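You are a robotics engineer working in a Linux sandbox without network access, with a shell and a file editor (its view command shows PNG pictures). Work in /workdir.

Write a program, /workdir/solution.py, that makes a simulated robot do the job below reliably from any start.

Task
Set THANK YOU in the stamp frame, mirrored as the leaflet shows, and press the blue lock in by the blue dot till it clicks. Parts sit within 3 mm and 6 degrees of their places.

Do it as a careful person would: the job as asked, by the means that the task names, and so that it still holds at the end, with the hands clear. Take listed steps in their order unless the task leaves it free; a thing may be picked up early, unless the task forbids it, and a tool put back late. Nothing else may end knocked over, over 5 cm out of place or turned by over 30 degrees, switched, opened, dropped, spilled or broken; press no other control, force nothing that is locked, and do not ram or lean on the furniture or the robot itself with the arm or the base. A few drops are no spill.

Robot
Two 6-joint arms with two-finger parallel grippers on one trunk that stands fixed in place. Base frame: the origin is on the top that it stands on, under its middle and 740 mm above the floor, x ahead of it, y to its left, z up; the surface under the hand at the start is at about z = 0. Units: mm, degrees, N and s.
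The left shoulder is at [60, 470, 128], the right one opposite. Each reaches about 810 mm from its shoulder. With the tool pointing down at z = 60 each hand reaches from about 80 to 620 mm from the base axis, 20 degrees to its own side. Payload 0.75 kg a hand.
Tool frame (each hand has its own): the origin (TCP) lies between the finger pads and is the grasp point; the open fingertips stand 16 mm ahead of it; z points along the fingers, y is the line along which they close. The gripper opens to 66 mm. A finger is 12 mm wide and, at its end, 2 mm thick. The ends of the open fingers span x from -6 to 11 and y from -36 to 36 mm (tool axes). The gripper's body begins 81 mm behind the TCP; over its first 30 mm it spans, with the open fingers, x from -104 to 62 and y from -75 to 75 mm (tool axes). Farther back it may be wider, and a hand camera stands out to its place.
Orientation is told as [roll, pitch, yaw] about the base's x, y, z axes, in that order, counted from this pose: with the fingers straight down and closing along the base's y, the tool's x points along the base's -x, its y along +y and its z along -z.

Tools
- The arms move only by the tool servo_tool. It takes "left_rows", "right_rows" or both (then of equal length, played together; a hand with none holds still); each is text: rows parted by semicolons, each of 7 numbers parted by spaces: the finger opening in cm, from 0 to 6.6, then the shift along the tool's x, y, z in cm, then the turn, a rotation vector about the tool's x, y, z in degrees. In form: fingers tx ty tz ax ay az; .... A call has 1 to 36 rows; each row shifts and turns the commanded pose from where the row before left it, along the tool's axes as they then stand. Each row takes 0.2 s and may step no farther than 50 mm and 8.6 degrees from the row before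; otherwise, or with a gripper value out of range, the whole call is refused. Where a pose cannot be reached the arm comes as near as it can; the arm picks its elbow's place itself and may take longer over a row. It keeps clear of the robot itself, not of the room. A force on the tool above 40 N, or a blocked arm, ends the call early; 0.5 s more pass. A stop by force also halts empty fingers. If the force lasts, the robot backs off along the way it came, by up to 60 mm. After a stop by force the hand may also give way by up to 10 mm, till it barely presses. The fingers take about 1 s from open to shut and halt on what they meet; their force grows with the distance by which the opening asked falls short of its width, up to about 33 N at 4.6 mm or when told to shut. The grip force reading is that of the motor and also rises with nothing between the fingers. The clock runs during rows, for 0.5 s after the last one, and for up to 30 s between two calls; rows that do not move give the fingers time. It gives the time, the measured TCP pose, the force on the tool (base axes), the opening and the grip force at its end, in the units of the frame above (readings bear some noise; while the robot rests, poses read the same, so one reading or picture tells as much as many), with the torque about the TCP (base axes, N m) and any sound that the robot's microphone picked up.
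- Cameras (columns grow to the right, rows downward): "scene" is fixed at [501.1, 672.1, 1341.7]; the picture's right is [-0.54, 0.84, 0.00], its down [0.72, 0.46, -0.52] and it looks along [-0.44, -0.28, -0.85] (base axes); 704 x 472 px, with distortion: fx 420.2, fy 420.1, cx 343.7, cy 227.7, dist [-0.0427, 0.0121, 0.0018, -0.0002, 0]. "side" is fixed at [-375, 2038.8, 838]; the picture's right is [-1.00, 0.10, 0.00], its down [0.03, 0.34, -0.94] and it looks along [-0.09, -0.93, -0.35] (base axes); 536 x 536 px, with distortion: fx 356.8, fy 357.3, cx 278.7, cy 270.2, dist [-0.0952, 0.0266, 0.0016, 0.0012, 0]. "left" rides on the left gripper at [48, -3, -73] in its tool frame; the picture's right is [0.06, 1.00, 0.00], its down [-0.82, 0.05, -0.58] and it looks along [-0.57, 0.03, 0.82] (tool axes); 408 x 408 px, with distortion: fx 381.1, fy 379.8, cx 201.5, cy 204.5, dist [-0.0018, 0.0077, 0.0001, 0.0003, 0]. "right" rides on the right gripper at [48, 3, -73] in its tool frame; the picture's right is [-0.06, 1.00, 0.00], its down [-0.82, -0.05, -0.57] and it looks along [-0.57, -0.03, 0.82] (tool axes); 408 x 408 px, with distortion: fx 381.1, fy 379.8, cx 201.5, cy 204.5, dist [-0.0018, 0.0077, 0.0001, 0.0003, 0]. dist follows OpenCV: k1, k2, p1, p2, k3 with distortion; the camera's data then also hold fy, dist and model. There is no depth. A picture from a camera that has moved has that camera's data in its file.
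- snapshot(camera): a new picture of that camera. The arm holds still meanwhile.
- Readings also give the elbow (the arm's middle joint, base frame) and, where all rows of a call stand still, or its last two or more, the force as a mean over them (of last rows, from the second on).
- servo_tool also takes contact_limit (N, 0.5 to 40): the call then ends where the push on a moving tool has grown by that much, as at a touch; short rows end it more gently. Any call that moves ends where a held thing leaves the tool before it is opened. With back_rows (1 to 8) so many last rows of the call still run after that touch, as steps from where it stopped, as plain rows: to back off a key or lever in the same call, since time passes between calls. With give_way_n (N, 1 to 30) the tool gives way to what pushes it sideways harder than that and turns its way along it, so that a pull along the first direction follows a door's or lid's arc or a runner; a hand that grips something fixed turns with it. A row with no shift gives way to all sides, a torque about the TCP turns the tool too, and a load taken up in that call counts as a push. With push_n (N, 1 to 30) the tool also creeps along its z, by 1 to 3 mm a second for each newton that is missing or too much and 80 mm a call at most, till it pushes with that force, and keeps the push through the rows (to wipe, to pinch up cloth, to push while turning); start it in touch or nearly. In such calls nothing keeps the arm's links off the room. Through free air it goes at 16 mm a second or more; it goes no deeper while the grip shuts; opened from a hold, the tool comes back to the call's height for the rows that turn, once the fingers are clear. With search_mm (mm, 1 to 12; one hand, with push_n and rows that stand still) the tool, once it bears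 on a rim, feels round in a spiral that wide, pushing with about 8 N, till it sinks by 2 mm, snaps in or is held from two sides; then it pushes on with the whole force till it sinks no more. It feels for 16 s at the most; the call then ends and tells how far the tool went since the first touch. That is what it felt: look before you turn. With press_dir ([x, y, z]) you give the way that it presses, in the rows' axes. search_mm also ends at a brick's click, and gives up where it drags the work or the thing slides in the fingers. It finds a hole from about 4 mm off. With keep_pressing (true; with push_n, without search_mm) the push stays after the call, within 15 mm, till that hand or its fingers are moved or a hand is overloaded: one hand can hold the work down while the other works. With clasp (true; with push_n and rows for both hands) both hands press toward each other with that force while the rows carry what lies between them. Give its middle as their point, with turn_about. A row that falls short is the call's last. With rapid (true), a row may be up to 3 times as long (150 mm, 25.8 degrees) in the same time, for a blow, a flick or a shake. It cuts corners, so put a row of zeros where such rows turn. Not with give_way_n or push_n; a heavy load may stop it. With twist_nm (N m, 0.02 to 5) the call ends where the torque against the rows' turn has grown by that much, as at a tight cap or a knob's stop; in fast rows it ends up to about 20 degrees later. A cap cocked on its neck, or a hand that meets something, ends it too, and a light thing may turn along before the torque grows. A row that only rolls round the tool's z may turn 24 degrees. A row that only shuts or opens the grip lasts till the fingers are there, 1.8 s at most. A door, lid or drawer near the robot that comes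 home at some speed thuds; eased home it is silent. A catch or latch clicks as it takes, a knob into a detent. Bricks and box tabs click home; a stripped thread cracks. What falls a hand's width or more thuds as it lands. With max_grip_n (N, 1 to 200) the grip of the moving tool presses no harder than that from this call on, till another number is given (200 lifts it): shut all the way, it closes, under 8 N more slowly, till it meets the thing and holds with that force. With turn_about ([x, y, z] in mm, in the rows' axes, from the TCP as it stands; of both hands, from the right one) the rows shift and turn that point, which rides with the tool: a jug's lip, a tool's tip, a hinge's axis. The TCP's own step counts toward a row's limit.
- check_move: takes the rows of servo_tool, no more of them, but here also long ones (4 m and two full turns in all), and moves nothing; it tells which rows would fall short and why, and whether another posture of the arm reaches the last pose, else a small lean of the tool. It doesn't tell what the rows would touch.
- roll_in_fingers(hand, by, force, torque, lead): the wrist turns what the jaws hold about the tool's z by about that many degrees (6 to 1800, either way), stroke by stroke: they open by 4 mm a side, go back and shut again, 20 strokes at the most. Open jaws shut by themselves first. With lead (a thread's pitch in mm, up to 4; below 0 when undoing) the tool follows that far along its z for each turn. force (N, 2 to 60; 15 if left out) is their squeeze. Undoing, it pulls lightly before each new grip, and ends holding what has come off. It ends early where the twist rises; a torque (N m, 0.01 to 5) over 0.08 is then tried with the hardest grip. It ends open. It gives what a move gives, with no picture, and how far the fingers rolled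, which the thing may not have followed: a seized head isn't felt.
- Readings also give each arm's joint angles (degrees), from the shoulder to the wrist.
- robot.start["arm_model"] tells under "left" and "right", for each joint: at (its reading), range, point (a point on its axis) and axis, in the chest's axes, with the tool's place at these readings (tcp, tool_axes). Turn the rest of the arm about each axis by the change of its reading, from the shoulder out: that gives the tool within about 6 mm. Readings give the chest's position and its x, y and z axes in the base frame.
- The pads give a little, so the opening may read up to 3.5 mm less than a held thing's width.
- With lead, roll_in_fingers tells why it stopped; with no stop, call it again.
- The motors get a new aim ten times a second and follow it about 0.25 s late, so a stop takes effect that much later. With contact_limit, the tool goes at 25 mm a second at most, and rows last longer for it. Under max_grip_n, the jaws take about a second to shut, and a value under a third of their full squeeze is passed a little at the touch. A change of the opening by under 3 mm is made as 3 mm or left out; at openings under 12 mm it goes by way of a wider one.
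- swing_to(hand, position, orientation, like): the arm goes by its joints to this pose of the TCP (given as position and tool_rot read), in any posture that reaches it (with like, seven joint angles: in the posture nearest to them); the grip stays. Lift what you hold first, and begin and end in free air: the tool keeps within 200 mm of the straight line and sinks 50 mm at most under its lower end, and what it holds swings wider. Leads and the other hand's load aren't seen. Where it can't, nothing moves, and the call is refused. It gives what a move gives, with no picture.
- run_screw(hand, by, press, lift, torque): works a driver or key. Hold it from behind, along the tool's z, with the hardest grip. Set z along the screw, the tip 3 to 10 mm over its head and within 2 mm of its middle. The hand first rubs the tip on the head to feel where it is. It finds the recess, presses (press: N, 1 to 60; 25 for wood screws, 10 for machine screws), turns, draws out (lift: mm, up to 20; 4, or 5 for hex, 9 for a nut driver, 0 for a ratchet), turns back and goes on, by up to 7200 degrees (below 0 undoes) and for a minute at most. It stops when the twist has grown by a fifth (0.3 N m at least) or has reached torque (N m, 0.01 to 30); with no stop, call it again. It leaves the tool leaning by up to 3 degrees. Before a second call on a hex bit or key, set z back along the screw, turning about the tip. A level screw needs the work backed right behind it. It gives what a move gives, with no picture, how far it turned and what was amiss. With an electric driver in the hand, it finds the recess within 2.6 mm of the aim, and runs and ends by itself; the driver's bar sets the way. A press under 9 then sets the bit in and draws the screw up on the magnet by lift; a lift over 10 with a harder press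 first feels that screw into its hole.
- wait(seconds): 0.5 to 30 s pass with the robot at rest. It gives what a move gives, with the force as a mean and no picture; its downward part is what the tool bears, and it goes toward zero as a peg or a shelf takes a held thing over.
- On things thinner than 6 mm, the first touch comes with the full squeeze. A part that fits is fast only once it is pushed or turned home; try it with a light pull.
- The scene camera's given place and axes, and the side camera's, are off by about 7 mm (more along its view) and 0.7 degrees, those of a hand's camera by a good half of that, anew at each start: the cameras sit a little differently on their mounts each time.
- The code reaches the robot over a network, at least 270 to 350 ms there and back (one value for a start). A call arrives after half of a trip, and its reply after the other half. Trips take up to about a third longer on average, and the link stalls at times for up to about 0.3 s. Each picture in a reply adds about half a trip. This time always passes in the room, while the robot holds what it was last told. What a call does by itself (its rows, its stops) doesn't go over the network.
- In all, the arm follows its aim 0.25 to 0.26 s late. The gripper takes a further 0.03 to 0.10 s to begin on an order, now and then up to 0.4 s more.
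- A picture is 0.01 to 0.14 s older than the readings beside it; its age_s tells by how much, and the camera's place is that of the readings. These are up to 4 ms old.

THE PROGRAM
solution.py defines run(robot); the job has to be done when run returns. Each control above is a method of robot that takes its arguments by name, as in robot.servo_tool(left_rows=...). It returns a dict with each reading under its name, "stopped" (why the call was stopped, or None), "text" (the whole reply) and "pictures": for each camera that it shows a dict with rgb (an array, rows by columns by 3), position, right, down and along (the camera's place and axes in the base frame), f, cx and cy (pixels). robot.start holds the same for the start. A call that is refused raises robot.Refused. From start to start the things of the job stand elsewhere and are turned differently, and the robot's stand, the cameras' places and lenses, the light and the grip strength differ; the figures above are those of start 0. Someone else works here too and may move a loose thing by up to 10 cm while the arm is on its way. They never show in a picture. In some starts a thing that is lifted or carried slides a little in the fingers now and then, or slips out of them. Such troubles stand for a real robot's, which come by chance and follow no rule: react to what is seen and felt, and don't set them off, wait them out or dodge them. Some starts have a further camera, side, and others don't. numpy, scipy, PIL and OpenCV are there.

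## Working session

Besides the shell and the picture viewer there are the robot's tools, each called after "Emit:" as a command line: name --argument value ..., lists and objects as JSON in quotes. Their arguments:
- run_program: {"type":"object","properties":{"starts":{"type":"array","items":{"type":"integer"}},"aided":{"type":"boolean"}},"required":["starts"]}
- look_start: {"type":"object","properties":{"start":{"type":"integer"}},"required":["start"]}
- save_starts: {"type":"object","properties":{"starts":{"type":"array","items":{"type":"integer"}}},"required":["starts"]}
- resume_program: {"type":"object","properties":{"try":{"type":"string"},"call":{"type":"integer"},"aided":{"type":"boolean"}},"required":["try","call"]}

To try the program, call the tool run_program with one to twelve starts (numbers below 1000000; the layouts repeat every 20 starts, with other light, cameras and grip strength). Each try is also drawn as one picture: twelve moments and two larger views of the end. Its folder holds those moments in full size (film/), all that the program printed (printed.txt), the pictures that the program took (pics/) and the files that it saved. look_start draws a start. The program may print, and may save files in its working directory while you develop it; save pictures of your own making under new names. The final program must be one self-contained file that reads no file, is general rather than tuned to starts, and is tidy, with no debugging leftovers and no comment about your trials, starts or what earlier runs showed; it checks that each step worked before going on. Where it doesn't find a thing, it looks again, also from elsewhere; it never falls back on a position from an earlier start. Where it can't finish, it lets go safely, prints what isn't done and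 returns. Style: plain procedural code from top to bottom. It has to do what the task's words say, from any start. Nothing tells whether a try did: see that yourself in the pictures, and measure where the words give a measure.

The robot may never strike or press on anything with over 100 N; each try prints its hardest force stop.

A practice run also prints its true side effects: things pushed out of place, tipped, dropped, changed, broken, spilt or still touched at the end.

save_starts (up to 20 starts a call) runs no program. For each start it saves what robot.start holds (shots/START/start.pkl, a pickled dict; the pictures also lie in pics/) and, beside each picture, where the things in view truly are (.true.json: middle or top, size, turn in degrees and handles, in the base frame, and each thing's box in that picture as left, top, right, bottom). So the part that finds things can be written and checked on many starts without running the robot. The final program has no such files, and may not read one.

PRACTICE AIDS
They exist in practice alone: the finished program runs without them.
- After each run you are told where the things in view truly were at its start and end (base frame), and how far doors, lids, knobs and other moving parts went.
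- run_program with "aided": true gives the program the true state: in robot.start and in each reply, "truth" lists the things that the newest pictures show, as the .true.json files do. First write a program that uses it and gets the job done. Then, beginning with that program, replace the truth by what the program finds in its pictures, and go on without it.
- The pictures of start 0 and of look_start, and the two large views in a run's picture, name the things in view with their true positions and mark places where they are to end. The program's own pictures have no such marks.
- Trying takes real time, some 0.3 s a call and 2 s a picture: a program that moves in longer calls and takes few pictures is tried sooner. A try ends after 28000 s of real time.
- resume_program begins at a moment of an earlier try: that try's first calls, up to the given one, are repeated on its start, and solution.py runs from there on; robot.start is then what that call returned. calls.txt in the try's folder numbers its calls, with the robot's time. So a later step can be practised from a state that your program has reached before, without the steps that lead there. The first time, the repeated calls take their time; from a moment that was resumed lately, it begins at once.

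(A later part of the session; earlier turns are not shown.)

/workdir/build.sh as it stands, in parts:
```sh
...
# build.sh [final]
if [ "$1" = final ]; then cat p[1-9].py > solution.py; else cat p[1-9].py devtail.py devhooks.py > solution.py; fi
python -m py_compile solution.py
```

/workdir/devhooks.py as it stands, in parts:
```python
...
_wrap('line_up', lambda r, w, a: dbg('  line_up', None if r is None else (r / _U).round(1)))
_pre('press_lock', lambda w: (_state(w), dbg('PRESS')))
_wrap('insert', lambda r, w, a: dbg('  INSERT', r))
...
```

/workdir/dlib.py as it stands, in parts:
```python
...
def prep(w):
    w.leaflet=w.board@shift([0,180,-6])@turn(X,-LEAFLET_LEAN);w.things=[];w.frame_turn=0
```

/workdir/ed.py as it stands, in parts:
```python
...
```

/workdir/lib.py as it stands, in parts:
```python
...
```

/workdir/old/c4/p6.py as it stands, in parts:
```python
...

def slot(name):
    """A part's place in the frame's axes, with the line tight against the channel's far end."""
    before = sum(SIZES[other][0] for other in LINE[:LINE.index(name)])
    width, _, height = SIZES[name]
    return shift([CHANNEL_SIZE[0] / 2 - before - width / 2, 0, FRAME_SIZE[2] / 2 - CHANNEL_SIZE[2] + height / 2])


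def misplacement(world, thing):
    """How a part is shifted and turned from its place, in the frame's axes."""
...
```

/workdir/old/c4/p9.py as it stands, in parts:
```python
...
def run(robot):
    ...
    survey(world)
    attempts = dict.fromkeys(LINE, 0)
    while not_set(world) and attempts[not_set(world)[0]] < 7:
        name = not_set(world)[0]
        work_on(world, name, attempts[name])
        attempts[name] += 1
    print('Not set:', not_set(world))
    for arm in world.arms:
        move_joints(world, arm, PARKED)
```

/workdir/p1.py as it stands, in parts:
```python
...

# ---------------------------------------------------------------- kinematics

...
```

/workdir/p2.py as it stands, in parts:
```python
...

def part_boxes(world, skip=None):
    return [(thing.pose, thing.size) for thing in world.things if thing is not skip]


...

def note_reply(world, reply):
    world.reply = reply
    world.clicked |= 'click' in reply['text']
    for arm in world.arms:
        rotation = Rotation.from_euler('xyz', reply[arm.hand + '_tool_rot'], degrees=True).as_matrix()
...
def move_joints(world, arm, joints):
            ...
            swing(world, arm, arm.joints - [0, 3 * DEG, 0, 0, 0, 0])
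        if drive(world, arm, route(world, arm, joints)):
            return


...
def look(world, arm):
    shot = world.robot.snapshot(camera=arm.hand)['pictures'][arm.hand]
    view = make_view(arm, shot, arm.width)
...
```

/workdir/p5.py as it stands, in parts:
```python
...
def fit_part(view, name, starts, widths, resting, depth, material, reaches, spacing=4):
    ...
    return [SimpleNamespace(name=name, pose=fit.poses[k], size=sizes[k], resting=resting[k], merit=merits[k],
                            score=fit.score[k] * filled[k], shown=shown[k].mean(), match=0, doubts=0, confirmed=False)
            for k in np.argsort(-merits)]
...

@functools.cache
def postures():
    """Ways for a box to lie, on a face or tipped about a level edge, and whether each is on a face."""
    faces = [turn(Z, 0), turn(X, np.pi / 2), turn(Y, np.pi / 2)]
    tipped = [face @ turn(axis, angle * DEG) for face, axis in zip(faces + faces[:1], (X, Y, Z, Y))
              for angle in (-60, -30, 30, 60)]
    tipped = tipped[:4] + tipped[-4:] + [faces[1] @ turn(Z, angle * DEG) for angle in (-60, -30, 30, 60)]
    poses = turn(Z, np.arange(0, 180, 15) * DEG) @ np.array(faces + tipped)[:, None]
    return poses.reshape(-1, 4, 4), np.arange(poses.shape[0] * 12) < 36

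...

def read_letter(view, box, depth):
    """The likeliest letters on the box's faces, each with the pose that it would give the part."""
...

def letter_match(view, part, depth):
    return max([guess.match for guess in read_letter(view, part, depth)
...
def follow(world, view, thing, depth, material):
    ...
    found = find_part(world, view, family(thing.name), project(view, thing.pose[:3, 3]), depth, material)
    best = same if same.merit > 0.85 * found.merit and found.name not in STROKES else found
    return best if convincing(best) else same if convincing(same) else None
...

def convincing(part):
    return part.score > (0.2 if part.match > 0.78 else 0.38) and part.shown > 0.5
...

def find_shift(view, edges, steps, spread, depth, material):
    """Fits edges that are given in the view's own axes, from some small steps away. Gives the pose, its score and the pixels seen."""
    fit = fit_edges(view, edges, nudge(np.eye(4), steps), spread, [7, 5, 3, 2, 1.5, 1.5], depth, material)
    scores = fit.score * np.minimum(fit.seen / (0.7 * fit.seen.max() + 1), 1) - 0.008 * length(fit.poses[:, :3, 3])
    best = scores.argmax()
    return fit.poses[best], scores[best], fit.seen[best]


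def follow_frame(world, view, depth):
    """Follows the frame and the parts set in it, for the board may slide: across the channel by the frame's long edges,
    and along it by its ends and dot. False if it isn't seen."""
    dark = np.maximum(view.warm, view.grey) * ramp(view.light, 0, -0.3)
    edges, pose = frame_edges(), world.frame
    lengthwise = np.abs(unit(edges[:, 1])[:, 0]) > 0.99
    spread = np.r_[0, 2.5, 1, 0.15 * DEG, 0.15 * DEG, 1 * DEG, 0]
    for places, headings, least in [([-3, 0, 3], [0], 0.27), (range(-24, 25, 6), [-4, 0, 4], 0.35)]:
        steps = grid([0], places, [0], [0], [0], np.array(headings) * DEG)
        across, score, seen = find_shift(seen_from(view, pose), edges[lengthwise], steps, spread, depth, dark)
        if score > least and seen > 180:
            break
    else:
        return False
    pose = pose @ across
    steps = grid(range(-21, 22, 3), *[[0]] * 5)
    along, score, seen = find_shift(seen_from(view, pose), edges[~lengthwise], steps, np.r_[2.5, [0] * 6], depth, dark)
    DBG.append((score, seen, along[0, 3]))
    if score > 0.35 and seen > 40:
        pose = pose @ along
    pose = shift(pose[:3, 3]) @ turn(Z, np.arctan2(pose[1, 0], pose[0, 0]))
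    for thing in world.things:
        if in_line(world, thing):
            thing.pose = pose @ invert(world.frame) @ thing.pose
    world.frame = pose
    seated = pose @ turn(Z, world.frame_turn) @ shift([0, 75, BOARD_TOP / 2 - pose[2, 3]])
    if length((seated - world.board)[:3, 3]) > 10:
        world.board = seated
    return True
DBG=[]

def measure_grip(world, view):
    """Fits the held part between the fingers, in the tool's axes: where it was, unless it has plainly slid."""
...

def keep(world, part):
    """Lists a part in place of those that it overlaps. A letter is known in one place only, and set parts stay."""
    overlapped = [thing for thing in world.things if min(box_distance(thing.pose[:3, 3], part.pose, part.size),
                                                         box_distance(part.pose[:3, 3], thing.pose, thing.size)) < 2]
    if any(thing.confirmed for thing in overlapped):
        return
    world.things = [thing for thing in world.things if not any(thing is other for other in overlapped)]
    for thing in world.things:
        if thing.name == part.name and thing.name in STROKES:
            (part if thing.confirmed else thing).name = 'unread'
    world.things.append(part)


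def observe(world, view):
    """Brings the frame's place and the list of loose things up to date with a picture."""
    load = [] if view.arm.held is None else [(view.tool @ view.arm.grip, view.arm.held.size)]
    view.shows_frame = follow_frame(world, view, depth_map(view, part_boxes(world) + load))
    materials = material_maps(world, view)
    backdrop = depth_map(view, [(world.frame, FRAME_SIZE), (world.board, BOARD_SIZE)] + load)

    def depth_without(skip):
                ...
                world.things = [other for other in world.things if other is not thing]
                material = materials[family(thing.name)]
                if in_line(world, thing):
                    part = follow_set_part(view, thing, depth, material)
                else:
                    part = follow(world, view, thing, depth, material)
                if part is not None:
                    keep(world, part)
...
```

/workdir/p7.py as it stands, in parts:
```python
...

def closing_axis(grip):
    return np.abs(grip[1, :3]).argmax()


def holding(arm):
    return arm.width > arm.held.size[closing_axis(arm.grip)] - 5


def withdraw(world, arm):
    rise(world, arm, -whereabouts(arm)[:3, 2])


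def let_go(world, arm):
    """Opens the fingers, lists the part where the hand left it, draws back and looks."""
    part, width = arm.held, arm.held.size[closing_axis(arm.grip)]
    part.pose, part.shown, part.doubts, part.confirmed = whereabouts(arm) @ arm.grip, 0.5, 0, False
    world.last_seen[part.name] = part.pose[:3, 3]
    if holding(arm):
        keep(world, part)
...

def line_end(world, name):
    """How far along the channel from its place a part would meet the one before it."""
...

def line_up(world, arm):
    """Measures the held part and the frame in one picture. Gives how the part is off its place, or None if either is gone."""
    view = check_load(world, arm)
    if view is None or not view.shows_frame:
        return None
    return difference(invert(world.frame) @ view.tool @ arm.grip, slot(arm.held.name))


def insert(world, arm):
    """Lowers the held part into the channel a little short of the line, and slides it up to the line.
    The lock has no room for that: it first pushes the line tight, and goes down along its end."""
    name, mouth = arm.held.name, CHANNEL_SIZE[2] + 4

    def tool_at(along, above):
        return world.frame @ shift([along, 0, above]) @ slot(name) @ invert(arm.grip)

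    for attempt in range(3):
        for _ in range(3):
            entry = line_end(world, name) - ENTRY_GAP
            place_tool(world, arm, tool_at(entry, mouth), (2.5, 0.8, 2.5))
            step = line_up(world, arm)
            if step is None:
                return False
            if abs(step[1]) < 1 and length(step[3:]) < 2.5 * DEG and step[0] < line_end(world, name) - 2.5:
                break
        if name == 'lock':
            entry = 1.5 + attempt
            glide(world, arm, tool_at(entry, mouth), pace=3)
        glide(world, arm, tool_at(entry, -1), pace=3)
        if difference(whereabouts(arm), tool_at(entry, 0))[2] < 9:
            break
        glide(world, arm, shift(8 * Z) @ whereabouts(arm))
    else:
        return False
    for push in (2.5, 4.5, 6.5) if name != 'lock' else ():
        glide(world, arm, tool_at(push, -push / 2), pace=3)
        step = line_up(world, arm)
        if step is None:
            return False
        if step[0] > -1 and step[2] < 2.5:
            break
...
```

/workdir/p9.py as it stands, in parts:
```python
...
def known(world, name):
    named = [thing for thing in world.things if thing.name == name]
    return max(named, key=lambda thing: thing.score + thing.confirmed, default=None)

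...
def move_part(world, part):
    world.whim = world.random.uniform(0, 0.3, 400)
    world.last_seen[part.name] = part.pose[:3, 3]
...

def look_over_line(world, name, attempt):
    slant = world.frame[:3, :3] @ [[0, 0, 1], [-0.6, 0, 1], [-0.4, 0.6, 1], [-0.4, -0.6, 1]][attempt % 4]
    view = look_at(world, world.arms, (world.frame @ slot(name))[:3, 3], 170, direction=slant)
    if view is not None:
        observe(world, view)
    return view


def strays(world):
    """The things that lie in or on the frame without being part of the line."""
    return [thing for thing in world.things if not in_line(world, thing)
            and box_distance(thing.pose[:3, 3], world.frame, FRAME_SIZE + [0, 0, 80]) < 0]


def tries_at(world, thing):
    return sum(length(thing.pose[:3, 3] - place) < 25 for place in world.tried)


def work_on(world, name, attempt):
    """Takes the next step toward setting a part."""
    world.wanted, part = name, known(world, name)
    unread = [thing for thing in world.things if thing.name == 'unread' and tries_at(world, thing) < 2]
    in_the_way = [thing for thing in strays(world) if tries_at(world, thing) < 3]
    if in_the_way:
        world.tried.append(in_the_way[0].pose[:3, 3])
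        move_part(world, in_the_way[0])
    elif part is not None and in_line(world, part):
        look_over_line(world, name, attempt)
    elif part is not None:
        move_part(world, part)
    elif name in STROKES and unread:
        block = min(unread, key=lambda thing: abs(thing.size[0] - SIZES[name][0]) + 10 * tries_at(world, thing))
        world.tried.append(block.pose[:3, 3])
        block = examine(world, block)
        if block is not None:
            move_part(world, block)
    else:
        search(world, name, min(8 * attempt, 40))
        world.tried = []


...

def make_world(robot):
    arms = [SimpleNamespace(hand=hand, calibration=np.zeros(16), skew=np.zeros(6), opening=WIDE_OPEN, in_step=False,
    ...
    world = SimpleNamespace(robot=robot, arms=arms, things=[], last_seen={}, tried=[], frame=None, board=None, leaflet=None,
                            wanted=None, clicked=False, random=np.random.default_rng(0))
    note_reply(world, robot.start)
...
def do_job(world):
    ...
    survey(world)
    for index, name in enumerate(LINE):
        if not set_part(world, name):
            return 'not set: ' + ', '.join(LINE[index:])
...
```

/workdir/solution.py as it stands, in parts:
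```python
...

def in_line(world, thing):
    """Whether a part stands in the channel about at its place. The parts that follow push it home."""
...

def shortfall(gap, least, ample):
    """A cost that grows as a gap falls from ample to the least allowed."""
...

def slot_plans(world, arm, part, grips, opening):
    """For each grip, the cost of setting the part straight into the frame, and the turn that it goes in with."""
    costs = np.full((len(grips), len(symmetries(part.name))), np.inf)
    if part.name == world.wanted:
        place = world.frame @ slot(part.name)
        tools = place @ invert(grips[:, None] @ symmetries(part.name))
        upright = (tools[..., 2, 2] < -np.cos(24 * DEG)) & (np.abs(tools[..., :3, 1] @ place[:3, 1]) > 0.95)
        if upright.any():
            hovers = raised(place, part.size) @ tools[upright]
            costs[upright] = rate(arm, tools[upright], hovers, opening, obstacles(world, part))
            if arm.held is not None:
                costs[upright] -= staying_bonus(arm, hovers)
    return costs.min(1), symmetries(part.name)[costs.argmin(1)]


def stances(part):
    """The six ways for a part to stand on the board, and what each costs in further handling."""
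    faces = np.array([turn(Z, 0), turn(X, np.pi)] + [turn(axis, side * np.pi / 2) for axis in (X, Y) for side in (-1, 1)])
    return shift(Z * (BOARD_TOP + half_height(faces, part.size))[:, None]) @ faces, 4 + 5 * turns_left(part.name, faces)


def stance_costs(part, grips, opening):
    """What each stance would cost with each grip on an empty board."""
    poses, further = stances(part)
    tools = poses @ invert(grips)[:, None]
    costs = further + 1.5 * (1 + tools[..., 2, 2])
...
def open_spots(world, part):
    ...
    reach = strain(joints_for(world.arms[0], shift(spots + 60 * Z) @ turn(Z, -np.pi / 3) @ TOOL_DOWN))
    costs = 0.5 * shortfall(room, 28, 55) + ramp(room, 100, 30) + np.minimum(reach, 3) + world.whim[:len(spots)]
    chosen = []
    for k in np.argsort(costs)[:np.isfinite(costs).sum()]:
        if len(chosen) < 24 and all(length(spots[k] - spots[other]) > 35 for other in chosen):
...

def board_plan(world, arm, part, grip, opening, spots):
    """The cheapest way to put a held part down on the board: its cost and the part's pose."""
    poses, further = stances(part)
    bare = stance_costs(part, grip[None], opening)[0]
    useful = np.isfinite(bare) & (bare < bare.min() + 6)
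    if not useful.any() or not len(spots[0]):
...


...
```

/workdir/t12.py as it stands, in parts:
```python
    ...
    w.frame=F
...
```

```bash
cd /workdir && python - <<'EOF'
from lib import *
for d in sorted(glob.glob('runs/01[04]*')):
    L=calls(d[5:])[1];last={};out=[]
    for i,(n,k,r) in enumerate(L):
        if n!='snapshot' or not r.get('truth'): continue
        t=r['truth'];t=t['things'] if isinstance(t,dict) else t
        for x in t:
            c=np.array(x['centre'])
            if x['name'] in last and length(c-last[x['name']])>12 and ('010' in d or not any(k in x['name'] for k in ('letter','lock','spacer')) or x['name'][7] in 'ELW'): out.append((i+1,x['name'],(c-last[x['name']]).round().tolist()))
            last[x['name']]=c
    print(d,len(L),out)
print(sorted(last))
EOF
```

```text
runs/010_start22 73 []
runs/010_start24 79 []
runs/010_start26 75 [(71, 'letter y block', [-13.0, 13.0, -4.0])]
runs/010_start27 80 [(68, 'letter u block', [49.0, 21.0, 0.0]), (78, 'spacer block', [4.0, 17.0, -8.0])]
runs/010_start31 80 [(62, 'letter u block', [-2.0, 15.0, 0.0])]
runs/010_start34 76 [(76, 'letter a block', [48.0, 4.0, 0.0])]
runs/010_start35 73 [(64, 'letter e block', [12.0, -6.0, 0.0]), (68, 'letter w block', [3.0, -18.0, 0.0])]
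runs/010_start36 77 [(75, 'letter w block', [-68.0, -28.0, -1.0]), (75, 'letter l block', [-17.0, -8.0, 0.0]), (77, 'letter w block', [-26.0, -22.0, 0.0]), (77, 'letter l block', [-27.0, -20.0, 0.0])]
runs/010_start37 79 [(66, 'letter t block', [-51.0, -2.0, -8.0]), (70, 'letter h block', [23.0, -12.0, 0.0]), (70, 'letter w block', [12.0, -3.0, 0.0]), (75, 'letter a block', [35.0, 14.0, -15.0])]
runs/010_start39 89 [(79, 'letter u block', [-1.0, 18.0, 0.0])]
runs/014_start45 471 []
runs/014_start49 822 []
['leaflet', 'letter a block', 'letter e block', 'letter h block', 'letter k block', 'letter l block', 'letter n block', 'letter o block', 'letter t block', 'letter u block', 'letter w block', 'letter y block', 'orange t-shirt', 'spacer block', 'stamp frame', 'type board', 'type lock', 'yellow tea towel']
```

```bash
cd /workdir
python - <<'EOF'
from ed import *
# ---- p1
sub('p1.py','''# ---------------------------------------------------------------- kinematics''','''def slot(name):
    """A part's place in the frame's axes, with the line tight against the channel's far end."""
    before = sum(SIZES[other][0] for other in LINE[:LINE.index(name)])
    width, _, height = SIZES[name]
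    return shift([CHANNEL_SIZE[0] / 2 - before - width / 2, 0, FRAME_SIZE[2] / 2 - CHANNEL_SIZE[2] + height / 2])


# ---------------------------------------------------------------- kinematics''')
cut('p6.py','def slot(name)','def misplacement','')
# ---- p2
sub('p2.py','''def part_boxes(world, skip=None):
    return [(thing.pose, thing.size) for thing in world.things if thing is not skip]
''','''def line_boxes(world):
    return [(world.frame @ slot(name), SIZES[name]) for name in LINE[:world.count]]


def part_boxes(world, skip=None):
    return [(thing.pose, thing.size) for thing in world.things if thing is not skip] + line_boxes(world)
''')
sub('p2.py','''def note_reply(world, reply):
    world.reply = reply
    world.clicked |= 'click' in reply['text']
''','''def listen(world, reply):
    sounds = [line for line in reply['text'].splitlines() if line.startswith('heard')]
    world.clicked |= any('snap' in sound or 'click' in sound for sound in sounds)
    return reply


def note_reply(world, reply):
    world.reply = listen(world, reply)
''')
sub('p2.py',"shot = world.robot.snapshot(camera=arm.hand)['pictures'][arm.hand]","shot = listen(world, world.robot.snapshot(camera=arm.hand))['pictures'][arm.hand]")
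sub('p2.py','''        if drive(world, arm, route(world, arm, joints)):
            return
''','''        if drive(world, arm, route(world, arm, joints)) and np.abs(arm.joints - joints).max() < 2.3 * DEG:
            return
        arm.in_step = False
''')
# ---- p5
sub('p5.py',"shown=shown[k].mean(), match=0, doubts=0, confirmed=False)","shown=shown[k].mean(), match=0, doubts=0)")
cut('p5.py','def read_letter','def letter_match','''def face_matches(view, surface, size, depth, least_facing=0.25):
    """How well a face of a box matches each letter. None if it isn't in view."""
    points, inks = letter_patterns()
    spots = carry(surface, np.column_stack([points * size[:2], np.full(len(points), 0.8)]))
    if unit(view.camera[:3, 3] - surface[:3, 3]) @ surface[:3, 2] < least_facing or in_sight(view, depth, spots[None]).mean() < 0.85:
        return None
    dark = -sample(view.light, project(view, spots)[None])[0]
    return dict(zip(STROKES, inks @ unit(dark - dark.mean()) * (dark.std() > 0.12)))


def read_letter(view, box, depth):
    """The likeliest letters on the box's faces, each with the pose that it would give the part."""
    faces = [turn(Z, 0), turn(X, np.pi)] + [turn(axis, side * np.pi / 2) for axis in (X, Y) for side in (-1, 1)]
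    readings = []
    for face, quarter in itertools.product(faces, range(4)):
        facing = face @ turn(Z, quarter * np.pi / 2)
        size = np.abs(box.size @ facing[:3, :3])
        surface = box.pose @ facing @ shift(Z * size[2] / 2)
        readings += [(match, letter, surface) for letter, match in (face_matches(view, surface, size, depth) or {}).items()]
    readings = sorted(readings, key=lambda reading: -reading[0])[:4]
    return [SimpleNamespace(name=letter, size=SIZES[letter], pose=surface @ shift(-Z * SIZES[letter][2] / 2),
                            resting=box.resting, match=match) for match, letter, surface in readings if match > 0.35]


''')
cut('p5.py',"    best = same if same.merit > 0.85","def convincing",'''    return max(filter(convincing, [same, found]), default=None,
               key=lambda part: part.merit * (1.2 if part is same else 1) * (1.6 if part.match > 0.7 else 1))


def follow_into_line(world, view, thing, depth, material):
    """Counts a part as set once a picture shows it at its place, and gives back one that is still loose.
    It shows few edges there, so it gets three looks."""
    near = [SimpleNamespace(**{**vars(thing), 'pose': squared_up(thing.pose) @ shift(X * along), 'resting': True})
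            for along in (0, -3, 3)]
    same = refit(view, near, depth, material)[0]
    if not (letter_match(view, same, depth) > 0.72 if thing.name in STROKES else same.score > 0.4):
        thing.doubts += 1
        return thing if thing.doubts < 3 else None
    if is_next(world, same) and in_line(world, same) and same.name != 'lock':
        world.count += 1
        return None
    return same


def check_line(world, view, depth):
    """The fingers work beside the last parts of the line. If three pictures running show something else in a
    letter's place, it and those behind it count as loose again."""
    for name in [name for name in LINE[:world.count][-2:] if name in STROKES]:
        face = world.frame @ slot(name) @ shift(Z * SIZES[name][2] / 2)
        matches = face_matches(view, face, SIZES[name], depth, 0.6)
        if matches is not None:
            world.doubts[name] = 0 if matches[name] > 0.35 else world.doubts.get(name, 0) + 1
        if world.doubts.get(name) == 3:
            world.things += [SimpleNamespace(name=loose, pose=world.frame @ slot(loose), size=SIZES[loose], resting=True,
                                             score=0.5, shown=0.5, match=0, doubts=0)
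                             for loose in LINE[LINE.index(name):world.count]]
            world.count, world.doubts = LINE.index(name), {}
            return


''')
cut('p5.py','def find_shift','def measure_grip','''def find_shift(view, edges, steps, spread, depth, material):
    """Fits edges that are given in the view's own axes, from some steps away, and favours the nearer fits.
    Gives the pose, its score and the pixels seen."""
    fit = fit_edges(view, edges, nudge(np.eye(4), steps), spread, [7, 5, 3, 2, 1.5, 1.5], depth, material)
    scores = fit.score * np.minimum(fit.seen / (0.7 * fit.seen.max() + 1), 1) - 0.15 * ramp(length(fit.poses[:, :3, 3]), 1, 9)
    best = scores.argmax()
    return fit.poses[best], scores[best], fit.seen[best]


def line_edges(world):
    """The edges of the frame and of the letters set in it, in the frame's axes."""
    edges = [frame_edges()]
    for name in set(LINE[:world.count]) & set(STROKES):
        ink = part_edges(name, 3)[part_edges(name, 3)[:, 5, 0] == 1]
        ink[:, 0] += slot(name)[:3, 3]
        edges.append(ink)
    return np.vstack(edges)


def follow_frame(world, view, depth):
    """Follows the frame, for the board may slide: across the channel by its long edges, and along it by its ends,
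    its dot and the letters in it. False if it isn't seen."""
    dark = np.maximum(view.warm, view.grey) * ramp(view.light, 0, -0.3)
    edges = line_edges(world)
    lengthwise = np.abs(unit(edges[:, 1])[:, 0])
    long_edges, cross_edges = edges[(lengthwise > 0.99) & (edges[:, 5, 0] == 0)], edges[lengthwise < 0.8]
    spread = np.r_[0, 2.5, 1, 0.15 * DEG, 0.15 * DEG, 1 * DEG, 0]
    for places, headings in [([-3, 0, 3], [0]), (range(-24, 25, 6), [-4, 0, 4])]:
        steps = grid([0], places, [0], [0], [0], np.array(headings) * DEG)
        across, score, seen = find_shift(seen_from(view, world.frame), long_edges, steps, spread, depth, dark)
        if score > 0.27 and seen > 180:
            break
    else:
        return False
    pose, steps = world.frame @ across, grid(range(-21, 22, 3), *[[0]] * 5)
    along, score, seen = find_shift(seen_from(view, pose), cross_edges, steps, np.r_[2.5, [0] * 6], depth, dark)
    DBG.append((score, seen, along[0, 3]))
    if score > 0.3 and seen > 40:
        pose = pose @ along
    world.frame = shift(pose[:3, 3]) @ turn(Z, np.arctan2(pose[1, 0], pose[0, 0]))
    seated = world.frame @ turn(Z, world.frame_turn) @ shift([0, 75, BOARD_TOP / 2 - pose[2, 3]])
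    if length((seated - world.board)[:3, 3]) > 10:
        world.board = seated
    return True
DBG=[]

''')
cut('p5.py','def keep','def observe','''def keep(world, part):
    """Lists a loose part in place of those that it overlaps. A letter is known in one place only."""
    def overlaps(pose, size):
        return min(box_distance(pose[:3, 3], part.pose, part.size), box_distance(part.pose[:3, 3], pose, size)) < 2

    if any(overlaps(*box) for box in line_boxes(world)):
        return
    world.things = [thing for thing in world.things if not overlaps(thing.pose, thing.size)]
    if part.name in STROKES:
        for twin in [part] if part.name in LINE[:world.count] else [thing for thing in world.things if thing.name == part.name]:
            twin.name = 'unread'
    world.things.append(part)


''')
sub('p5.py','''    view.shows_frame = follow_frame(world, view, depth_map(view, part_boxes(world) + load))
''','''    view.shows_frame = follow_frame(world, view, depth_map(view, part_boxes(world) + load))
    if view.shows_frame:
        check_line(world, view, depth_map(view, part_boxes(world) + load))
''')
sub('p5.py','''                material = materials[family(thing.name)]
                if in_line(world, thing):
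                    part = follow_set_part(view, thing, depth, material)
                else:
                    part = follow(world, view, thing, depth, material)
''','''                follower = follow_into_line if in_line(world, thing) else follow
                part = follower(world, view, thing, depth, materials[family(thing.name)])
''')
# replay harness
sub('t12.py','''    for t in w.things:
        if t.name in LINE and box_distance(t.pose[:3,3],w.frame,FRAME_SIZE+[0,0,20])<0 and lean(t.pose)<.1 and (t.confirmed or in_line(w,t)): t.pose=F@slot(t.name)
''','''    if not hasattr(w,'count'):
        w.count=min(sum(t.confirmed for t in w.things),9);w.things=[t for t in w.things if not t.confirmed]
''')
sub('t12.py',"F=w.frame;T=tf(r)","F=w.frame;T=tf(r)\n    if ok:\n        d=depth_map(v,part_boxes(w)+load)\n        for n in [n for n in LINE[:w.count][-2:] if n in STROKES]:\n            m=face_matches(v,F@slot(n)@shift(Z*16.5),SIZES[n],d,.6)\n            if m and m[n]<.6: o.append('%d%s:%.2f'%(i,n,m[n]))")
open('t12.py','a').write("print('weak',*o)\n")
EOF
python t12.py 014_start45 66 470 v > /tmp/a.txt & python t12.py 014_start49 66 640; wait; cat /tmp/a.txt | tail -n 72 | paste - - | cut -c1-300
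```

```text
hand 0 81 mean [5.2 0.1 0.6 0.6] sd [0.6 0.9 0.5 0.2]
hand 1 21 mean [ 4.9 -0.2  0.1  0.6] sd [0.5 1.2 0.4 0.1]
along: 82L4 200R3 270R3 347L-3
missed [307, 312, 481, 486]
weak 129T:0.47 243K:0.45 246K:0.31 249K:0.56 294O:0.54 325U:0.55 364O:0.02 413U:-0.05 449U:-0.07 454U:-0.04 461U:-0.10 498U:-0.05 503U:-0.04 507U:-0.14 534U:-0.04 537U:-0.16 539U:-0.03 544U:-0.18 546U:-0.16 567U:-0.02 573U:-0.06 578U:-0.12 580U:-0.19
158 r [-4.5  3.5  0.6  0.2] [  0.7  359.34  -1.51]	160 r [-6.   1.5  0.2  0.4] [  0.76 193.62   2.01]
163 l [-7.1  3.1 -0.2  0. ] [ 0.69 96.31 -1.59]	165 l [-7.6  3.1 -0.6 -0.3] [  0.68 109.48  -0.02]
169 l [-7.2  1.8 -0.6 -0. ] [ 0.5  55.88  1.26]	171 l [-5.4  1.4 -0.1  0.3] [  0.43 167.59   0.46]
176 l [-5.7  1.9 -0.1  0.4] [  0.54 349.41  -0.57]	179 l [-4.9  1.8 -0.   0.4] [  0.49 399.88   0.11]
182 l [-4.7  2.6  0.5  0.5] [  0.63 359.9   -0.75]	184 l [-4.6  3.2  0.6  0.4] [  0.68 517.09  -0.67]
186 l [-4.6  2.3  0.3  0.5] [  0.57 373.98   0.98]	190 l [-5.1  2.   0.3  0.3] [  0.39 143.82   0.24]
193 l [-5.4  1.7 -0.1  0.4] [  0.56 339.92   0.29]	196 l [-5.6  1.4 -0.2  0.3] [  0.48 397.08   0.34]
199 l [-5.4  2.5  0.4  0.4] [  0.61 345.52  -1.15]	202 r [-4.7  3.3  0.1  0.3] [  0.61 295.81  -0.8 ]
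204 r [-5.   2.9  0.2  0.7] [  0.44 229.79   0.42]	210 r [-5.4  1.8  0.1  0.4] [  0.54 205.44   1.15]
215 r [-5.3  2.2  0.1  0.3] [  0.47 310.79  -0.47]	218 r [-4.6  0.3  0.2  0.4] [  0.63 455.94   1.89]
221 r [-4.4  1.2  0.2  0.4] [  0.79 355.2   -0.85]	232 l [-4.6 -0.3  0.1  0.5] [  0.68 292.21   1.54]
235 l [-4.5 -0.5 -0.2  0.6] [  0.67 535.67   0.12]	238 l [-4.9 -1.4 -0.4  0.4] [  0.55 614.6    3.91]
240 l [-5.2 -2.3 -0.4  0.8] [  0.53 606.45   7.95]	242 l [-5.  -3.2 -0.2  0.1] [  0.53 602.75   6.85]
245 l [-4.8  0.9  0.3  0.3] [  0.59 544.8   -4.07]	247 l [-4.8  2.5  0.3  0.1] [  0.75 374.22  -1.62]
249 l [-5.9  2.1 -0.1 -0.2] [  0.74 294.38   0.44]	251 l [-4.1  1.4 -0.8  0.2] [  0.62 426.23   0.66]
253 l [-5.7  3.1  0.2 -0.1] [  0.86 302.71  -1.72]	255 l [-5.6  2.2  0.3  0. ] [  0.79 436.72   0.91]
257 l [-5.7  1.7  0.2  0.1] [  0.69 239.35   0.53]	259 l [-5.8  2.7  0.1  0.1] [  0.77 411.91  -1.02]
261 l [-5.9  3.4  0.1 -0.2] [  0.86 170.06  -0.71]	263 l [-6.2  4.  -0.2 -0.2] [  0.65 380.47  -0.57]
265 l [-4.2  1.3  0.2  0.2] [  0.47 204.87   2.67]	267 l [-5.   2.7 -0.1  0.2] [  0.8  543.75  -1.41]
269 l [-4.8  2.6 -0.2  0.2] [  0.86 441.24   0.17]	271 l [-5.2  2.7 -0.1  0.2] [  0.81 427.01  -0.13]
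274 r [-5.7  2.4  0.5 -0.3] [  0.65 198.43   0.26]	283 r [-4.9  1.4  0.1  0. ] [  0.51 160.58   0.98]
288 r [-4.9  1.4  0.   0.1] [  0.6  179.66   0.08]	291 r [-5.2  1.8  0.1  0.1] [  0.43 197.81  -0.45]
294 r [-5.1  1.6  0.1  0.2] [  0.37 166.     0.17]	306 r [-4.7  1.7 -0.1  0.4] [0. 0. 0.]
311 r [-4.6  1.7 -0.1  0.4] [  0.15 153.43 -12.62]	330 r [-4.6  1.7  0.   0.3] [0. 0. 0.]
333 r [-4.9  1.6  0.1  0.1] [ 0.2  49.71 -0.19]	352 r [-5.   1.6  0.1  0.2] [0. 0. 0.]
356 r [-5.1  1.6  0.1  0.1] [ 0.19 88.73  0.23]	358 r [-5.   1.8  0.1  0.1] [  0.41 168.81  -0.14]
361 r [-5.   0.9  0.2  0.1] [  0.66 393.8    0.88]	364 r [-5.   1.8  0.1  0.1] [  0.73 308.82  -0.93]
378 l [-5.2  0.9 -0.1  0.3] [  0.6  608.76   0.96]	382 l [-5.2  1.2 -0.7  0.4] [  0.48 598.31  -0.36]
385 l [-5.3  0.7 -0.8  0.4] [  0.5  535.95   0.5 ]	388 l [-5.1  1.   0.1  0.3] [  0.6  710.83  -0.27]
418 l [-5.8  2.4 -0.6  0.3] [  0.89 163.16  -1.47]	420 l [-6.1  2.5 -1.2  0.2] [  0.68 189.42  -0.06]
425 l [-6.   2.6 -1.2  0.2] [  0.7  193.64  -0.13]	428 l [-5.7  2.6 -1.3  0.4] [  0.71 192.23   0.07]
433 l [-5.6  3.3 -1.1  0. ] [  0.76 344.15  -0.69]	435 l [-5.8  2.9 -1.1 -0. ] [  0.69 381.54   0.32]
452 l [-6.2  3.5 -1.1  0.6] [  0.62 417.57   0.51]	454 l [-6.   3.5 -1.1  0.6] [  0.68 412.79  -0.04]
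469 l [-5.3  3.2 -1.   0.3] [  0.59 408.26   0.37]	hand 0 59 mean [-5.4  2.3 -0.1  0.3] sd [0.7 1.6 0.6 0.2]
hand 1 25 mean [-4.9  1.9  0.2  0.2] sd [0.4 0.7 0.2 0.2]	along: 67L4 73L4 75L4 77L4 82L6 91L3 106L3 110L4 113L3 116L3 126L3 152R3 158R4 163L3 165L3 182L3 184L3 199L3 202R3 204R3 242L-3 247L3 253L3 259L3 261L3 263L4 267L3 269L3 271L3 420L3 425L3 428L3 433L3 435L3 452L3 454L4 469L3
missed []	weak 245K:0.49
```

```bash
cd /workdir && python - <<'EOF'
from ed import *
sub('p5.py',"    DBG.append((score, seen, along[0, 3]))\n","")
sub('p5.py',"    return True\nDBG=[]\n","    return True\n\n")
sub('p5.py',"if not (letter_match(view, same, depth) > 0.72 if thing.name in STROKES else same.score > 0.4):","if not (letter_match(view, same, depth) > 0.72 - 0.1 * thing.doubts if thing.name in STROKES else same.score > 0.4):")
# ---- p2
sub('p2.py','''def note_reply(world, reply):
    world.reply = listen(world, reply)
    for arm in world.arms:
        rotation = Rotation.from_euler('xyz', reply[arm.hand + '_tool_rot'], degrees=True).as_matrix()
        arm.reading = make_pose(rotation, reply[arm.hand + '_position']) @ TOOL_DOWN
        arm.joints = inverse(arm.hand, arm.reading)
''','''def closing_axis(grip):
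    return np.abs(grip[1, :3]).argmax()


def holding(arm):
    return arm.held is not None and arm.width > arm.held.size[closing_axis(arm.grip)] - 5


def note_reply(world, reply):
    world.reply = listen(world, reply)
    for arm in world.arms:
        rotation = Rotation.from_euler('xyz', reply[arm.hand + '_tool_rot'], degrees=True).as_matrix()
        arm.reading = make_pose(rotation, reply[arm.hand + '_position']) @ TOOL_DOWN
        arm.joints = inverse(arm.hand, arm.reading)
        if holding(arm):
            world.last_seen[arm.held.name] = arm.reading[:3, 3]
''')
sub('p2.py','''@functools.cache
def body_points''','''@functools.cache
def finger_outline():
    """The fingertips as seen along the line on which they close."""
    tip, middle, _ = finger_corners(0, 1).reshape(3, 4, 3)[:, :2] * [1, 0, 1]
    return np.linspace(tip, middle, 31).reshape(-1, 3)


@functools.cache
def body_points''')
cut('p7.py','def closing_axis','def withdraw','')
# ---- p6
cut('p6.py','def in_line','def shortfall','''def is_next(world, thing):
    return thing.name == LINE[world.count]


def in_line(world, thing):
    """Whether a part stands in the channel about at its place. The parts that follow push it home."""
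    if thing.name not in LINE:
        return False
    step = misplacement(world, thing)
    return (np.abs(step[:3]) < [4, 4, 10 if thing.name == 'lock' else 5]).all() and length(step[3:]) < 8 * DEG


''')
cut('p6.py','def slot_plans','def stance_costs','''def slot_plans(world, arm, part, grips, opening):
    """For each grip, the cost of setting the part straight into the frame, and the turn that it goes in with.
    Shut fingers that stand out beyond the part meet the line: a letter only pushes it, but the lock would be held up."""
    costs = np.full((len(grips), len(symmetries(part.name))), np.inf)
    if is_next(world, part):
        place = world.frame @ slot(part.name)
        tools = place @ invert(grips[:, None] @ symmetries(part.name))
        upright = (tools[..., 2, 2] < -np.cos(24 * DEG)) & (np.abs(tools[..., :3, 1] @ place[:3, 1]) > 0.95)
        if upright.any():
            hovers = raised(place, part.size) @ tools[upright]
            gaps = clearance(tools[upright], finger_outline(), line_boxes(world))
            costs[upright] = shortfall(gaps, 0, 5) if part.name == 'lock' else shortfall(gaps, -8, 1)
            costs[upright] += rate(arm, tools[upright], hovers, opening, obstacles(world, part))
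            if arm.held is not None:
                costs[upright] -= staying_bonus(arm, hovers)
    return costs.min(1), symmetries(part.name)[costs.argmin(1)]


def stances(part):
    """The six ways for a part to stand on the board, and what each costs in further handling."""
    faces = np.array([turn(Z, 0), turn(X, np.pi)] + [turn(axis, side * np.pi / 2) for axis in (X, Y) for side in (-1, 1)])
    return shift(Z * (BOARD_TOP + half_height(faces, part.size))[:, None]) @ faces, 6 + 12 * turns_left(part.name, faces)


''')
cut('p6.py','def board_plan','def grips_across','''def board_plan(world, arm, part, grip, opening, spots):
    """The cheapest way to stand a held part on the board: its cost and the part's pose, or None."""
    poses, further = stances(part)
    bare, least, best = stance_costs(part, grip[None], opening)[0], np.inf, None
    for stance in np.argsort(bare):
        if bare[stance] >= least + 1:
            break
        places = (shift(spots[0])[:, None] @ turn(Z, np.arange(0, 360, 20) * DEG) @ poses[stance]).reshape(-1, 4, 4)
        tools = places @ invert(grip)
        hovers = raised(places, part.size) @ tools
        costs = further[stance] + np.repeat(spots[1], 18) + world.whim[:len(places)]
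        costs += rate(arm, tools, hovers, opening, obstacles(world, part))
        if arm.held is not None:
            costs -= staying_bonus(arm, hovers)
        if costs.min() < least:
            least, best = costs.min(), places[costs.argmin()]
    return least, best


''')
sub('p6.py',"offsets = grid([-8, -4, 0, 4, 8], [0], np.arange(-8, 11, 2))","offsets = grid([-8, -5, -2.5, 0, 2.5, 5, 8], [0], np.arange(-8, 11, 2))")
sub('p6.py','''    for option in options[:12]:
        if option.cost + min(option.direct, option.staged) > least - 0.5:
''','''    for rank, option in enumerate(options):
        if option.cost + min(option.direct, option.staged) >= least - 0.1 * rank:
''')
sub('p6.py',"    costs = 0.5 * shortfall(room, 28, 55) + ramp(room, 100, 30) + np.minimum(reach, 3) + world.whim[:len(spots)]\n    chosen = []\n    for k in np.argsort(costs)[:np.isfinite(costs).sum()]:",
 "    costs = 0.5 * shortfall(room, 28, 55) + ramp(room, 100, 30) + np.minimum(reach, 3) + world.whim[:len(spots)]\n    chosen = []\n    for k in np.argsort(costs)[:max(np.isfinite(costs).sum(), 1)]:")
# ---- p7
sub('p7.py','''    part.pose, part.shown, part.doubts, part.confirmed = whereabouts(arm) @ arm.grip, 0.5, 0, False
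    world.last_seen[part.name] = part.pose[:3, 3]
''','''    part.pose, part.shown, part.doubts = whereabouts(arm) @ arm.grip, 0.5, 0
''')
cut('p7.py','def line_end',None,'''def line_up(world, arm):
    """Measures the held part and the frame in one picture. Gives how the part is off its place,
    or None if it is gone, has tipped in the fingers, or is no longer the next."""
    view = check_load(world, arm)
    if view is None or not is_next(world, arm.held):
        return None
    step = difference(invert(world.frame) @ view.tool @ arm.grip, slot(arm.held.name))
    return step if length(step[3:]) < 12 * DEG else None


def tool_at(world, arm, along, above):
    """The tool's pose that holds its part so far along the channel from its place, and so far above it."""
    return world.frame @ shift([along, 0, above]) @ slot(arm.held.name) @ invert(arm.grip)


def enter_channel(world, arm):
    """Lowers the held part into the channel a little short of the line. The lock has no room for that:
    it pushes the line tight and goes down along its end. False if the part doesn't go in."""
    mouth = CHANNEL_SIZE[2] + 4
    for attempt in range(3):
        for _ in range(3):
            place_tool(world, arm, tool_at(world, arm, -ENTRY_GAP, mouth), (2.5, 0.8, 2.5))
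            step = line_up(world, arm)
            if step is None:
                return False
            if abs(step[1]) < 1 and length(step[3:]) < 2.5 * DEG and step[0] < -2.5:
                break
        entry = -ENTRY_GAP
        if arm.held.name == 'lock':
            entry = 1.5 + attempt
            glide(world, arm, tool_at(world, arm, entry, mouth), pace=3)
        glide(world, arm, tool_at(world, arm, entry, 3), pace=3)
        if difference(whereabouts(arm), tool_at(world, arm, entry, 0))[2] < 10:
            return True
        glide(world, arm, shift(8 * Z) @ whereabouts(arm))
    return False


def push_home(world, arm):
    """Slides the held part up to the line, or presses the lock down. The arm is soft: the farther it aims
    beyond the place, the harder it pushes."""
    if arm.held.name == 'lock':
        for depth in (4, 12, 20):
            if world.clicked or line_up(world, arm) is None:
                break
            glide(world, arm, tool_at(world, arm, 0, -depth), pace=3)
            glide(world, arm, whereabouts(arm))
        return
    for push in (2.5, 4.5, 6.5):
        glide(world, arm, tool_at(world, arm, push, -push / 2), pace=3)
        step = line_up(world, arm)
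        if step is None or (step[0] > -1 and step[2] < 2.5):
            return


def press_lock(world, lock):
    """Presses on the lock with shut fingertips, harder and harder, until it clicks."""
    top = world.frame @ slot('lock') @ shift([-2, 0, lock.size[2] / 2])
    tools = top @ turn(Z, np.arange(4) * np.pi / 2) @ TOOL_DOWN @ shift(-FINGERTIP)
    hovers = shift(32 * Z) @ tools
    costs = [rate(arm, shift(14 * Z) @ tools, hovers, 0, obstacles(world, lock)) - staying_bonus(arm, hovers) for arm in world.arms]
    index, best = np.unravel_index(np.argmin(costs), np.shape(costs))
    arm, tool = world.arms[index], invert(world.frame) @ tools[best]
    above = max(misplacement(world, lock)[2], 0) + 6
    arm.opening = WIDE_OPEN
    travel(world, arm, hovers[best])
    observe(world, look(world, arm))
    set_fingers(world, arm, 0)
    for depth in (12, 20, 28):
        if world.clicked or not place_tool(world, arm, shift(above * Z) @ world.frame @ tool, (1.5, 1.5, 2.5)):
            break
        glide(world, arm, shift(-depth * Z) @ world.frame @ tool, pace=3)
    glide(world, arm, hovers[best])
    set_fingers(world, arm, WIDE_OPEN)
    observe(world, look(world, arm))


def as_it_hangs(arm, spots):
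    """The held part's pose at the nearest spot, unturned, with it or the hand just touching the board."""
    here = whereabouts(arm)
    spot = spots[length(spots - here[:3, 3]).argmin()]
    drop = carry(here, hand_points(arm))[:, 2].min() - BOARD_TOP - 2
    return shift([*(spot - here[:3, 3])[:2], -drop]) @ here @ arm.grip


def deliver(world, arm):
    """Takes the held part into the frame if the grip allows it, and else to the board, turned toward upright."""
    part, to_frame = arm.held, True
    opening = part.size[closing_axis(arm.grip)] + 2 * FINGER_ROOM
    for stages_left in reversed(range(8)):
        if check_load(world, arm) is None:
            break
        spots = open_spots(world, part)
        cost, place = board_plan(world, arm, part, arm.grip, opening, spots)
        direct, symmetry = slot_plans(world, arm, part, arm.grip[None], opening)
        into_frame = to_frame and stages_left > 0 and direct[0] < cost + 1
        if into_frame:
            arm.grip = arm.grip @ symmetry[0]
            place = world.frame @ shift(-ENTRY_GAP * X) @ slot(part.name)
        elif place is None:
            place = as_it_hangs(arm, spots[0])
        hover = raised(place, part.size) @ place @ invert(arm.grip)
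        step = difference(hover, whereabouts(arm))
        if length(step[:3]) > 30 or length(step[3:]) > 15 * DEG:
            travel(world, arm, hover)
            if stages_left:
                continue
        if not into_frame:
            put_down(world, arm, place)
            break
        if enter_channel(world, arm):
            push_home(world, arm)
            break
        to_frame = False
        rise(world, arm)
    let_go(world, arm)
''')
# ---- p9
sub('p9.py',"key=lambda thing: thing.score + thing.confirmed","key=lambda thing: thing.score")
sub('p9.py',"world.random.uniform(0, 0.3, 400)","world.random.uniform(0, 0.3, 500)")
cut('p9.py','def look_over_line','def make_world','''def look_over_line(world, name, attempt):
    slant = world.frame[:3, :3] @ [[0, 0, 1], [-0.6, 0, 1], [-0.4, 0.6, 1], [-0.4, -0.6, 1]][attempt % 4]
    view = look_at(world, world.arms, (world.frame @ slot(name))[:3, 3], 170, direction=slant)
    if view is not None:
        observe(world, view)


def strays(world):
    """The loose things that lie in or on the frame, from the blue dot's end on."""
    things = [thing for thing in world.things if box_distance(thing.pose[:3, 3], world.frame, FRAME_SIZE + [0, 0, 80]) < 0]
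    return sorted(things, key=lambda thing: thing.pose[:3, 3] @ world.frame[:3, 0])


def tries_at(world, thing):
    return sum(length(thing.pose[:3, 3] - place) < 25 for place in world.tried)


def work_on(world, name, attempt):
    """Takes the next step toward setting a part."""
    part = known(world, name)
    unread = [thing for thing in world.things if thing.name == 'unread' and tries_at(world, thing) < 2]
    in_the_way = [thing for thing in strays(world) if tries_at(world, thing) < 3]
    if part is not None and in_line(world, part):
        if name == 'lock':
            press_lock(world, part)
        else:
            look_over_line(world, name, attempt)
    elif in_the_way:
        world.tried.append(in_the_way[0].pose[:3, 3])
        move_part(world, in_the_way[0])
    elif part is not None:
        move_part(world, part)
    elif name in STROKES and unread:
        block = min(unread, key=lambda thing: abs(thing.size[0] - SIZES[name][0]) + 10 * tries_at(world, thing))
        world.tried.append(block.pose[:3, 3])
        block = examine(world, block)
        if block is not None:
            move_part(world, block)
    else:
        search(world, name, min(8 * attempt, 40))
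        world.tried = []


''')
sub('p9.py',"wanted=None, clicked=False,","count=0, doubts={}, clicked=False,")
cut('p9.py',"    for index, name in enumerate(LINE):\n        if not set_part","def run",'''    attempts = dict.fromkeys(LINE, 0)
    while not world.clicked and attempts[LINE[world.count]] < 24:
        name = LINE[world.count]
        work_on(world, name, attempts[name])
        attempts[name] += 1
    missing = LINE[world.count:-1] + ([] if world.clicked else ['lock'])
    return 'not set: ' + ', '.join(missing) if missing else None


''')
cut('devhooks.py',"_pre('press_lock'",None,'''_pre('press_lock', lambda w, l: dbg('PRESS'))
_wrap('enter_channel', lambda r, w, a: dbg('  ENTER', r))
_pre('put_down', lambda w, a, p: dbg('  PUT', p[:3, 3].round(0), 'turns %.1f' % turns_left(a.held.name, p)))
_wrap('as_it_hangs', lambda r, a, s: dbg('  AS IT HANGS'))
_wrap('let_go', lambda r, w, a: dbg('  RELEASED count', w.count, w.doubts if any(w.doubts.values()) else ''))
_wrap('pick_up', lambda r, w, p: r is None and dbg('  PICK FAILED'))
''')
sub('t11.py',",t.confirmed,",",");sub('t11.py','np.zeros(400)','np.zeros(500)')
sub('t12.py',";len(sys.argv)>4 and print(i,v.arm.hand[0],e.round(1),np.round(DBG[-1],2))","")
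EOF
grep -n "confirmed\|wanted\|world.clicked" p*.py t2.py; ./build.sh; python -m pyflakes solution.py 2>/dev/null | head; cat t2.py | head -30
```

```text
p2.py:95:    world.clicked |= any('snap' in sound or 'click' in sound for sound in sounds)
p7.py:150:            if world.clicked or line_up(world, arm) is None:
p7.py:176:        if world.clicked or not place_tool(world, arm, shift(above * Z) @ world.frame @ tool, (1.5, 1.5, 2.5)):
p9.py:122:    while not world.clicked and attempts[LINE[world.count]] < 24:
p9.py:126:    missing = LINE[world.count:-1] + ([] if world.clicked else ['lock'])
from dlib import *
ims=[]
for s in map(int,sys.argv[1:]):
    w,S=load(s);prep(w);off=w.frame[:3,3]-[280,30,25];T={};t0=time.process_time();k0=16 if s==35 else 15
    for i,r in S[k0:k0+12]:
        v=mkview(w,r);observe(w,v);T.update(truth(r))
        im=v.rgb[...,::-1].copy()
        for t in w.things: draw(im,v,t,dict(unread=(0,0,255),spacer=(255,0,255)).get(t.name,(0,255,0)))
        p=project(v,carry(w.leaflet,np.array([[-210,0,60],[-210,0,0],[210,0,0],[210,0,60.]])));cv2.polylines(im,[p.astype(np.int32)],False,(0,0,255));cv2.putText(im,f'{s}/{i}',(4,24),0,.9,(0,255,0),2);ims.append(im)
    out=[];used=set()
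    for n,t in T.items():
        d=[length(x.pose[:3,3]-off-t['centre']) for x in w.things];k=int(np.argmin(d));x=w.things[k]
        if d[k]>15: out.append(n+':MISSED');continue
        used.add(k)
        if d[k]>3.5 or x.name!=n and (x.name!="unread" or t["tilt"]==0) or n=="spacer": out.append(f"{n}>{x.name}(t{t['tilt']} e{d[k]:.0f} s{x.score:.2f} v{x.shown:.1f})")
    print(s,'cpu %.0f'%(time.process_time()-t0),len(T),*out,'| FP',*[f'{x.name}{x.pose[:3,3].round(0)}s{x.score:.2f}v{x.shown:.1f}' for k,x in enumerate(w.things) if k not in used],'leaf',w.leaflet[:2,3]-off[:2])
pickle.dump(ims,open('/tmp/ims.pkl','wb'));montage(ims[:24],6,'v/a.png',.7)
```

```bash
cd /workdir && sed -i 's/w.things=\[\];w.frame_turn=0/w.things=[];w.frame_turn=0;w.count=0;w.doubts={}/' dlib.py && (python t2.py 1 22 24 26 27 > /tmp/a.txt 2>&1 & python t2.py 31 34 35 36 37 39 > /tmp/b.txt 2>&1; wait; cat /tmp/a.txt /tmp/b.txt | cut -c1-330)
```

```text
1 cpu 12 13 spacer>spacer(t0 e0 s0.82 v1.0) | FP leaf [530.32  30.29]
22 cpu 11 13 spacer>spacer(t0 e2 s0.77 v1.0) | FP leaf [529.36  29.51]
24 cpu 10 13 spacer>spacer(t0 e1 s0.55 v1.0) | FP leaf [526.15  31.23]
26 cpu 10 13 spacer>spacer(t0 e1 s0.77 v1.0) | FP leaf [540.42  29.49]
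27 cpu 10 13 spacer>spacer(t0 e0 s0.83 v1.0) E>E(t0 e7 s0.27 v0.8) | FP leaf [538.02  29.59]
31 cpu 11 13 spacer>spacer(t0 e0 s0.59 v1.0) | FP leaf [543.13  30.59]
34 cpu 10 13 spacer>spacer(t0 e2 s0.77 v1.0) | FP leaf [527.42  31.79]
35 cpu 10 13 spacer>spacer(t67 e1 s0.73 v1.0) | FP leaf [530.26  28.96]
36 cpu 11 13 spacer>spacer(t0 e1 s0.80 v1.0) | FP leaf [530.23  28.84]
37 cpu 11 13 spacer>spacer(t0 e1 s0.73 v1.0) | FP leaf [538.01  30.61]
39 cpu 12 13 spacer>spacer(t0 e1 s0.79 v1.0) H>unread(t58 e4 s0.68 v1.0) | FP leaf [530.68  30.04]
```

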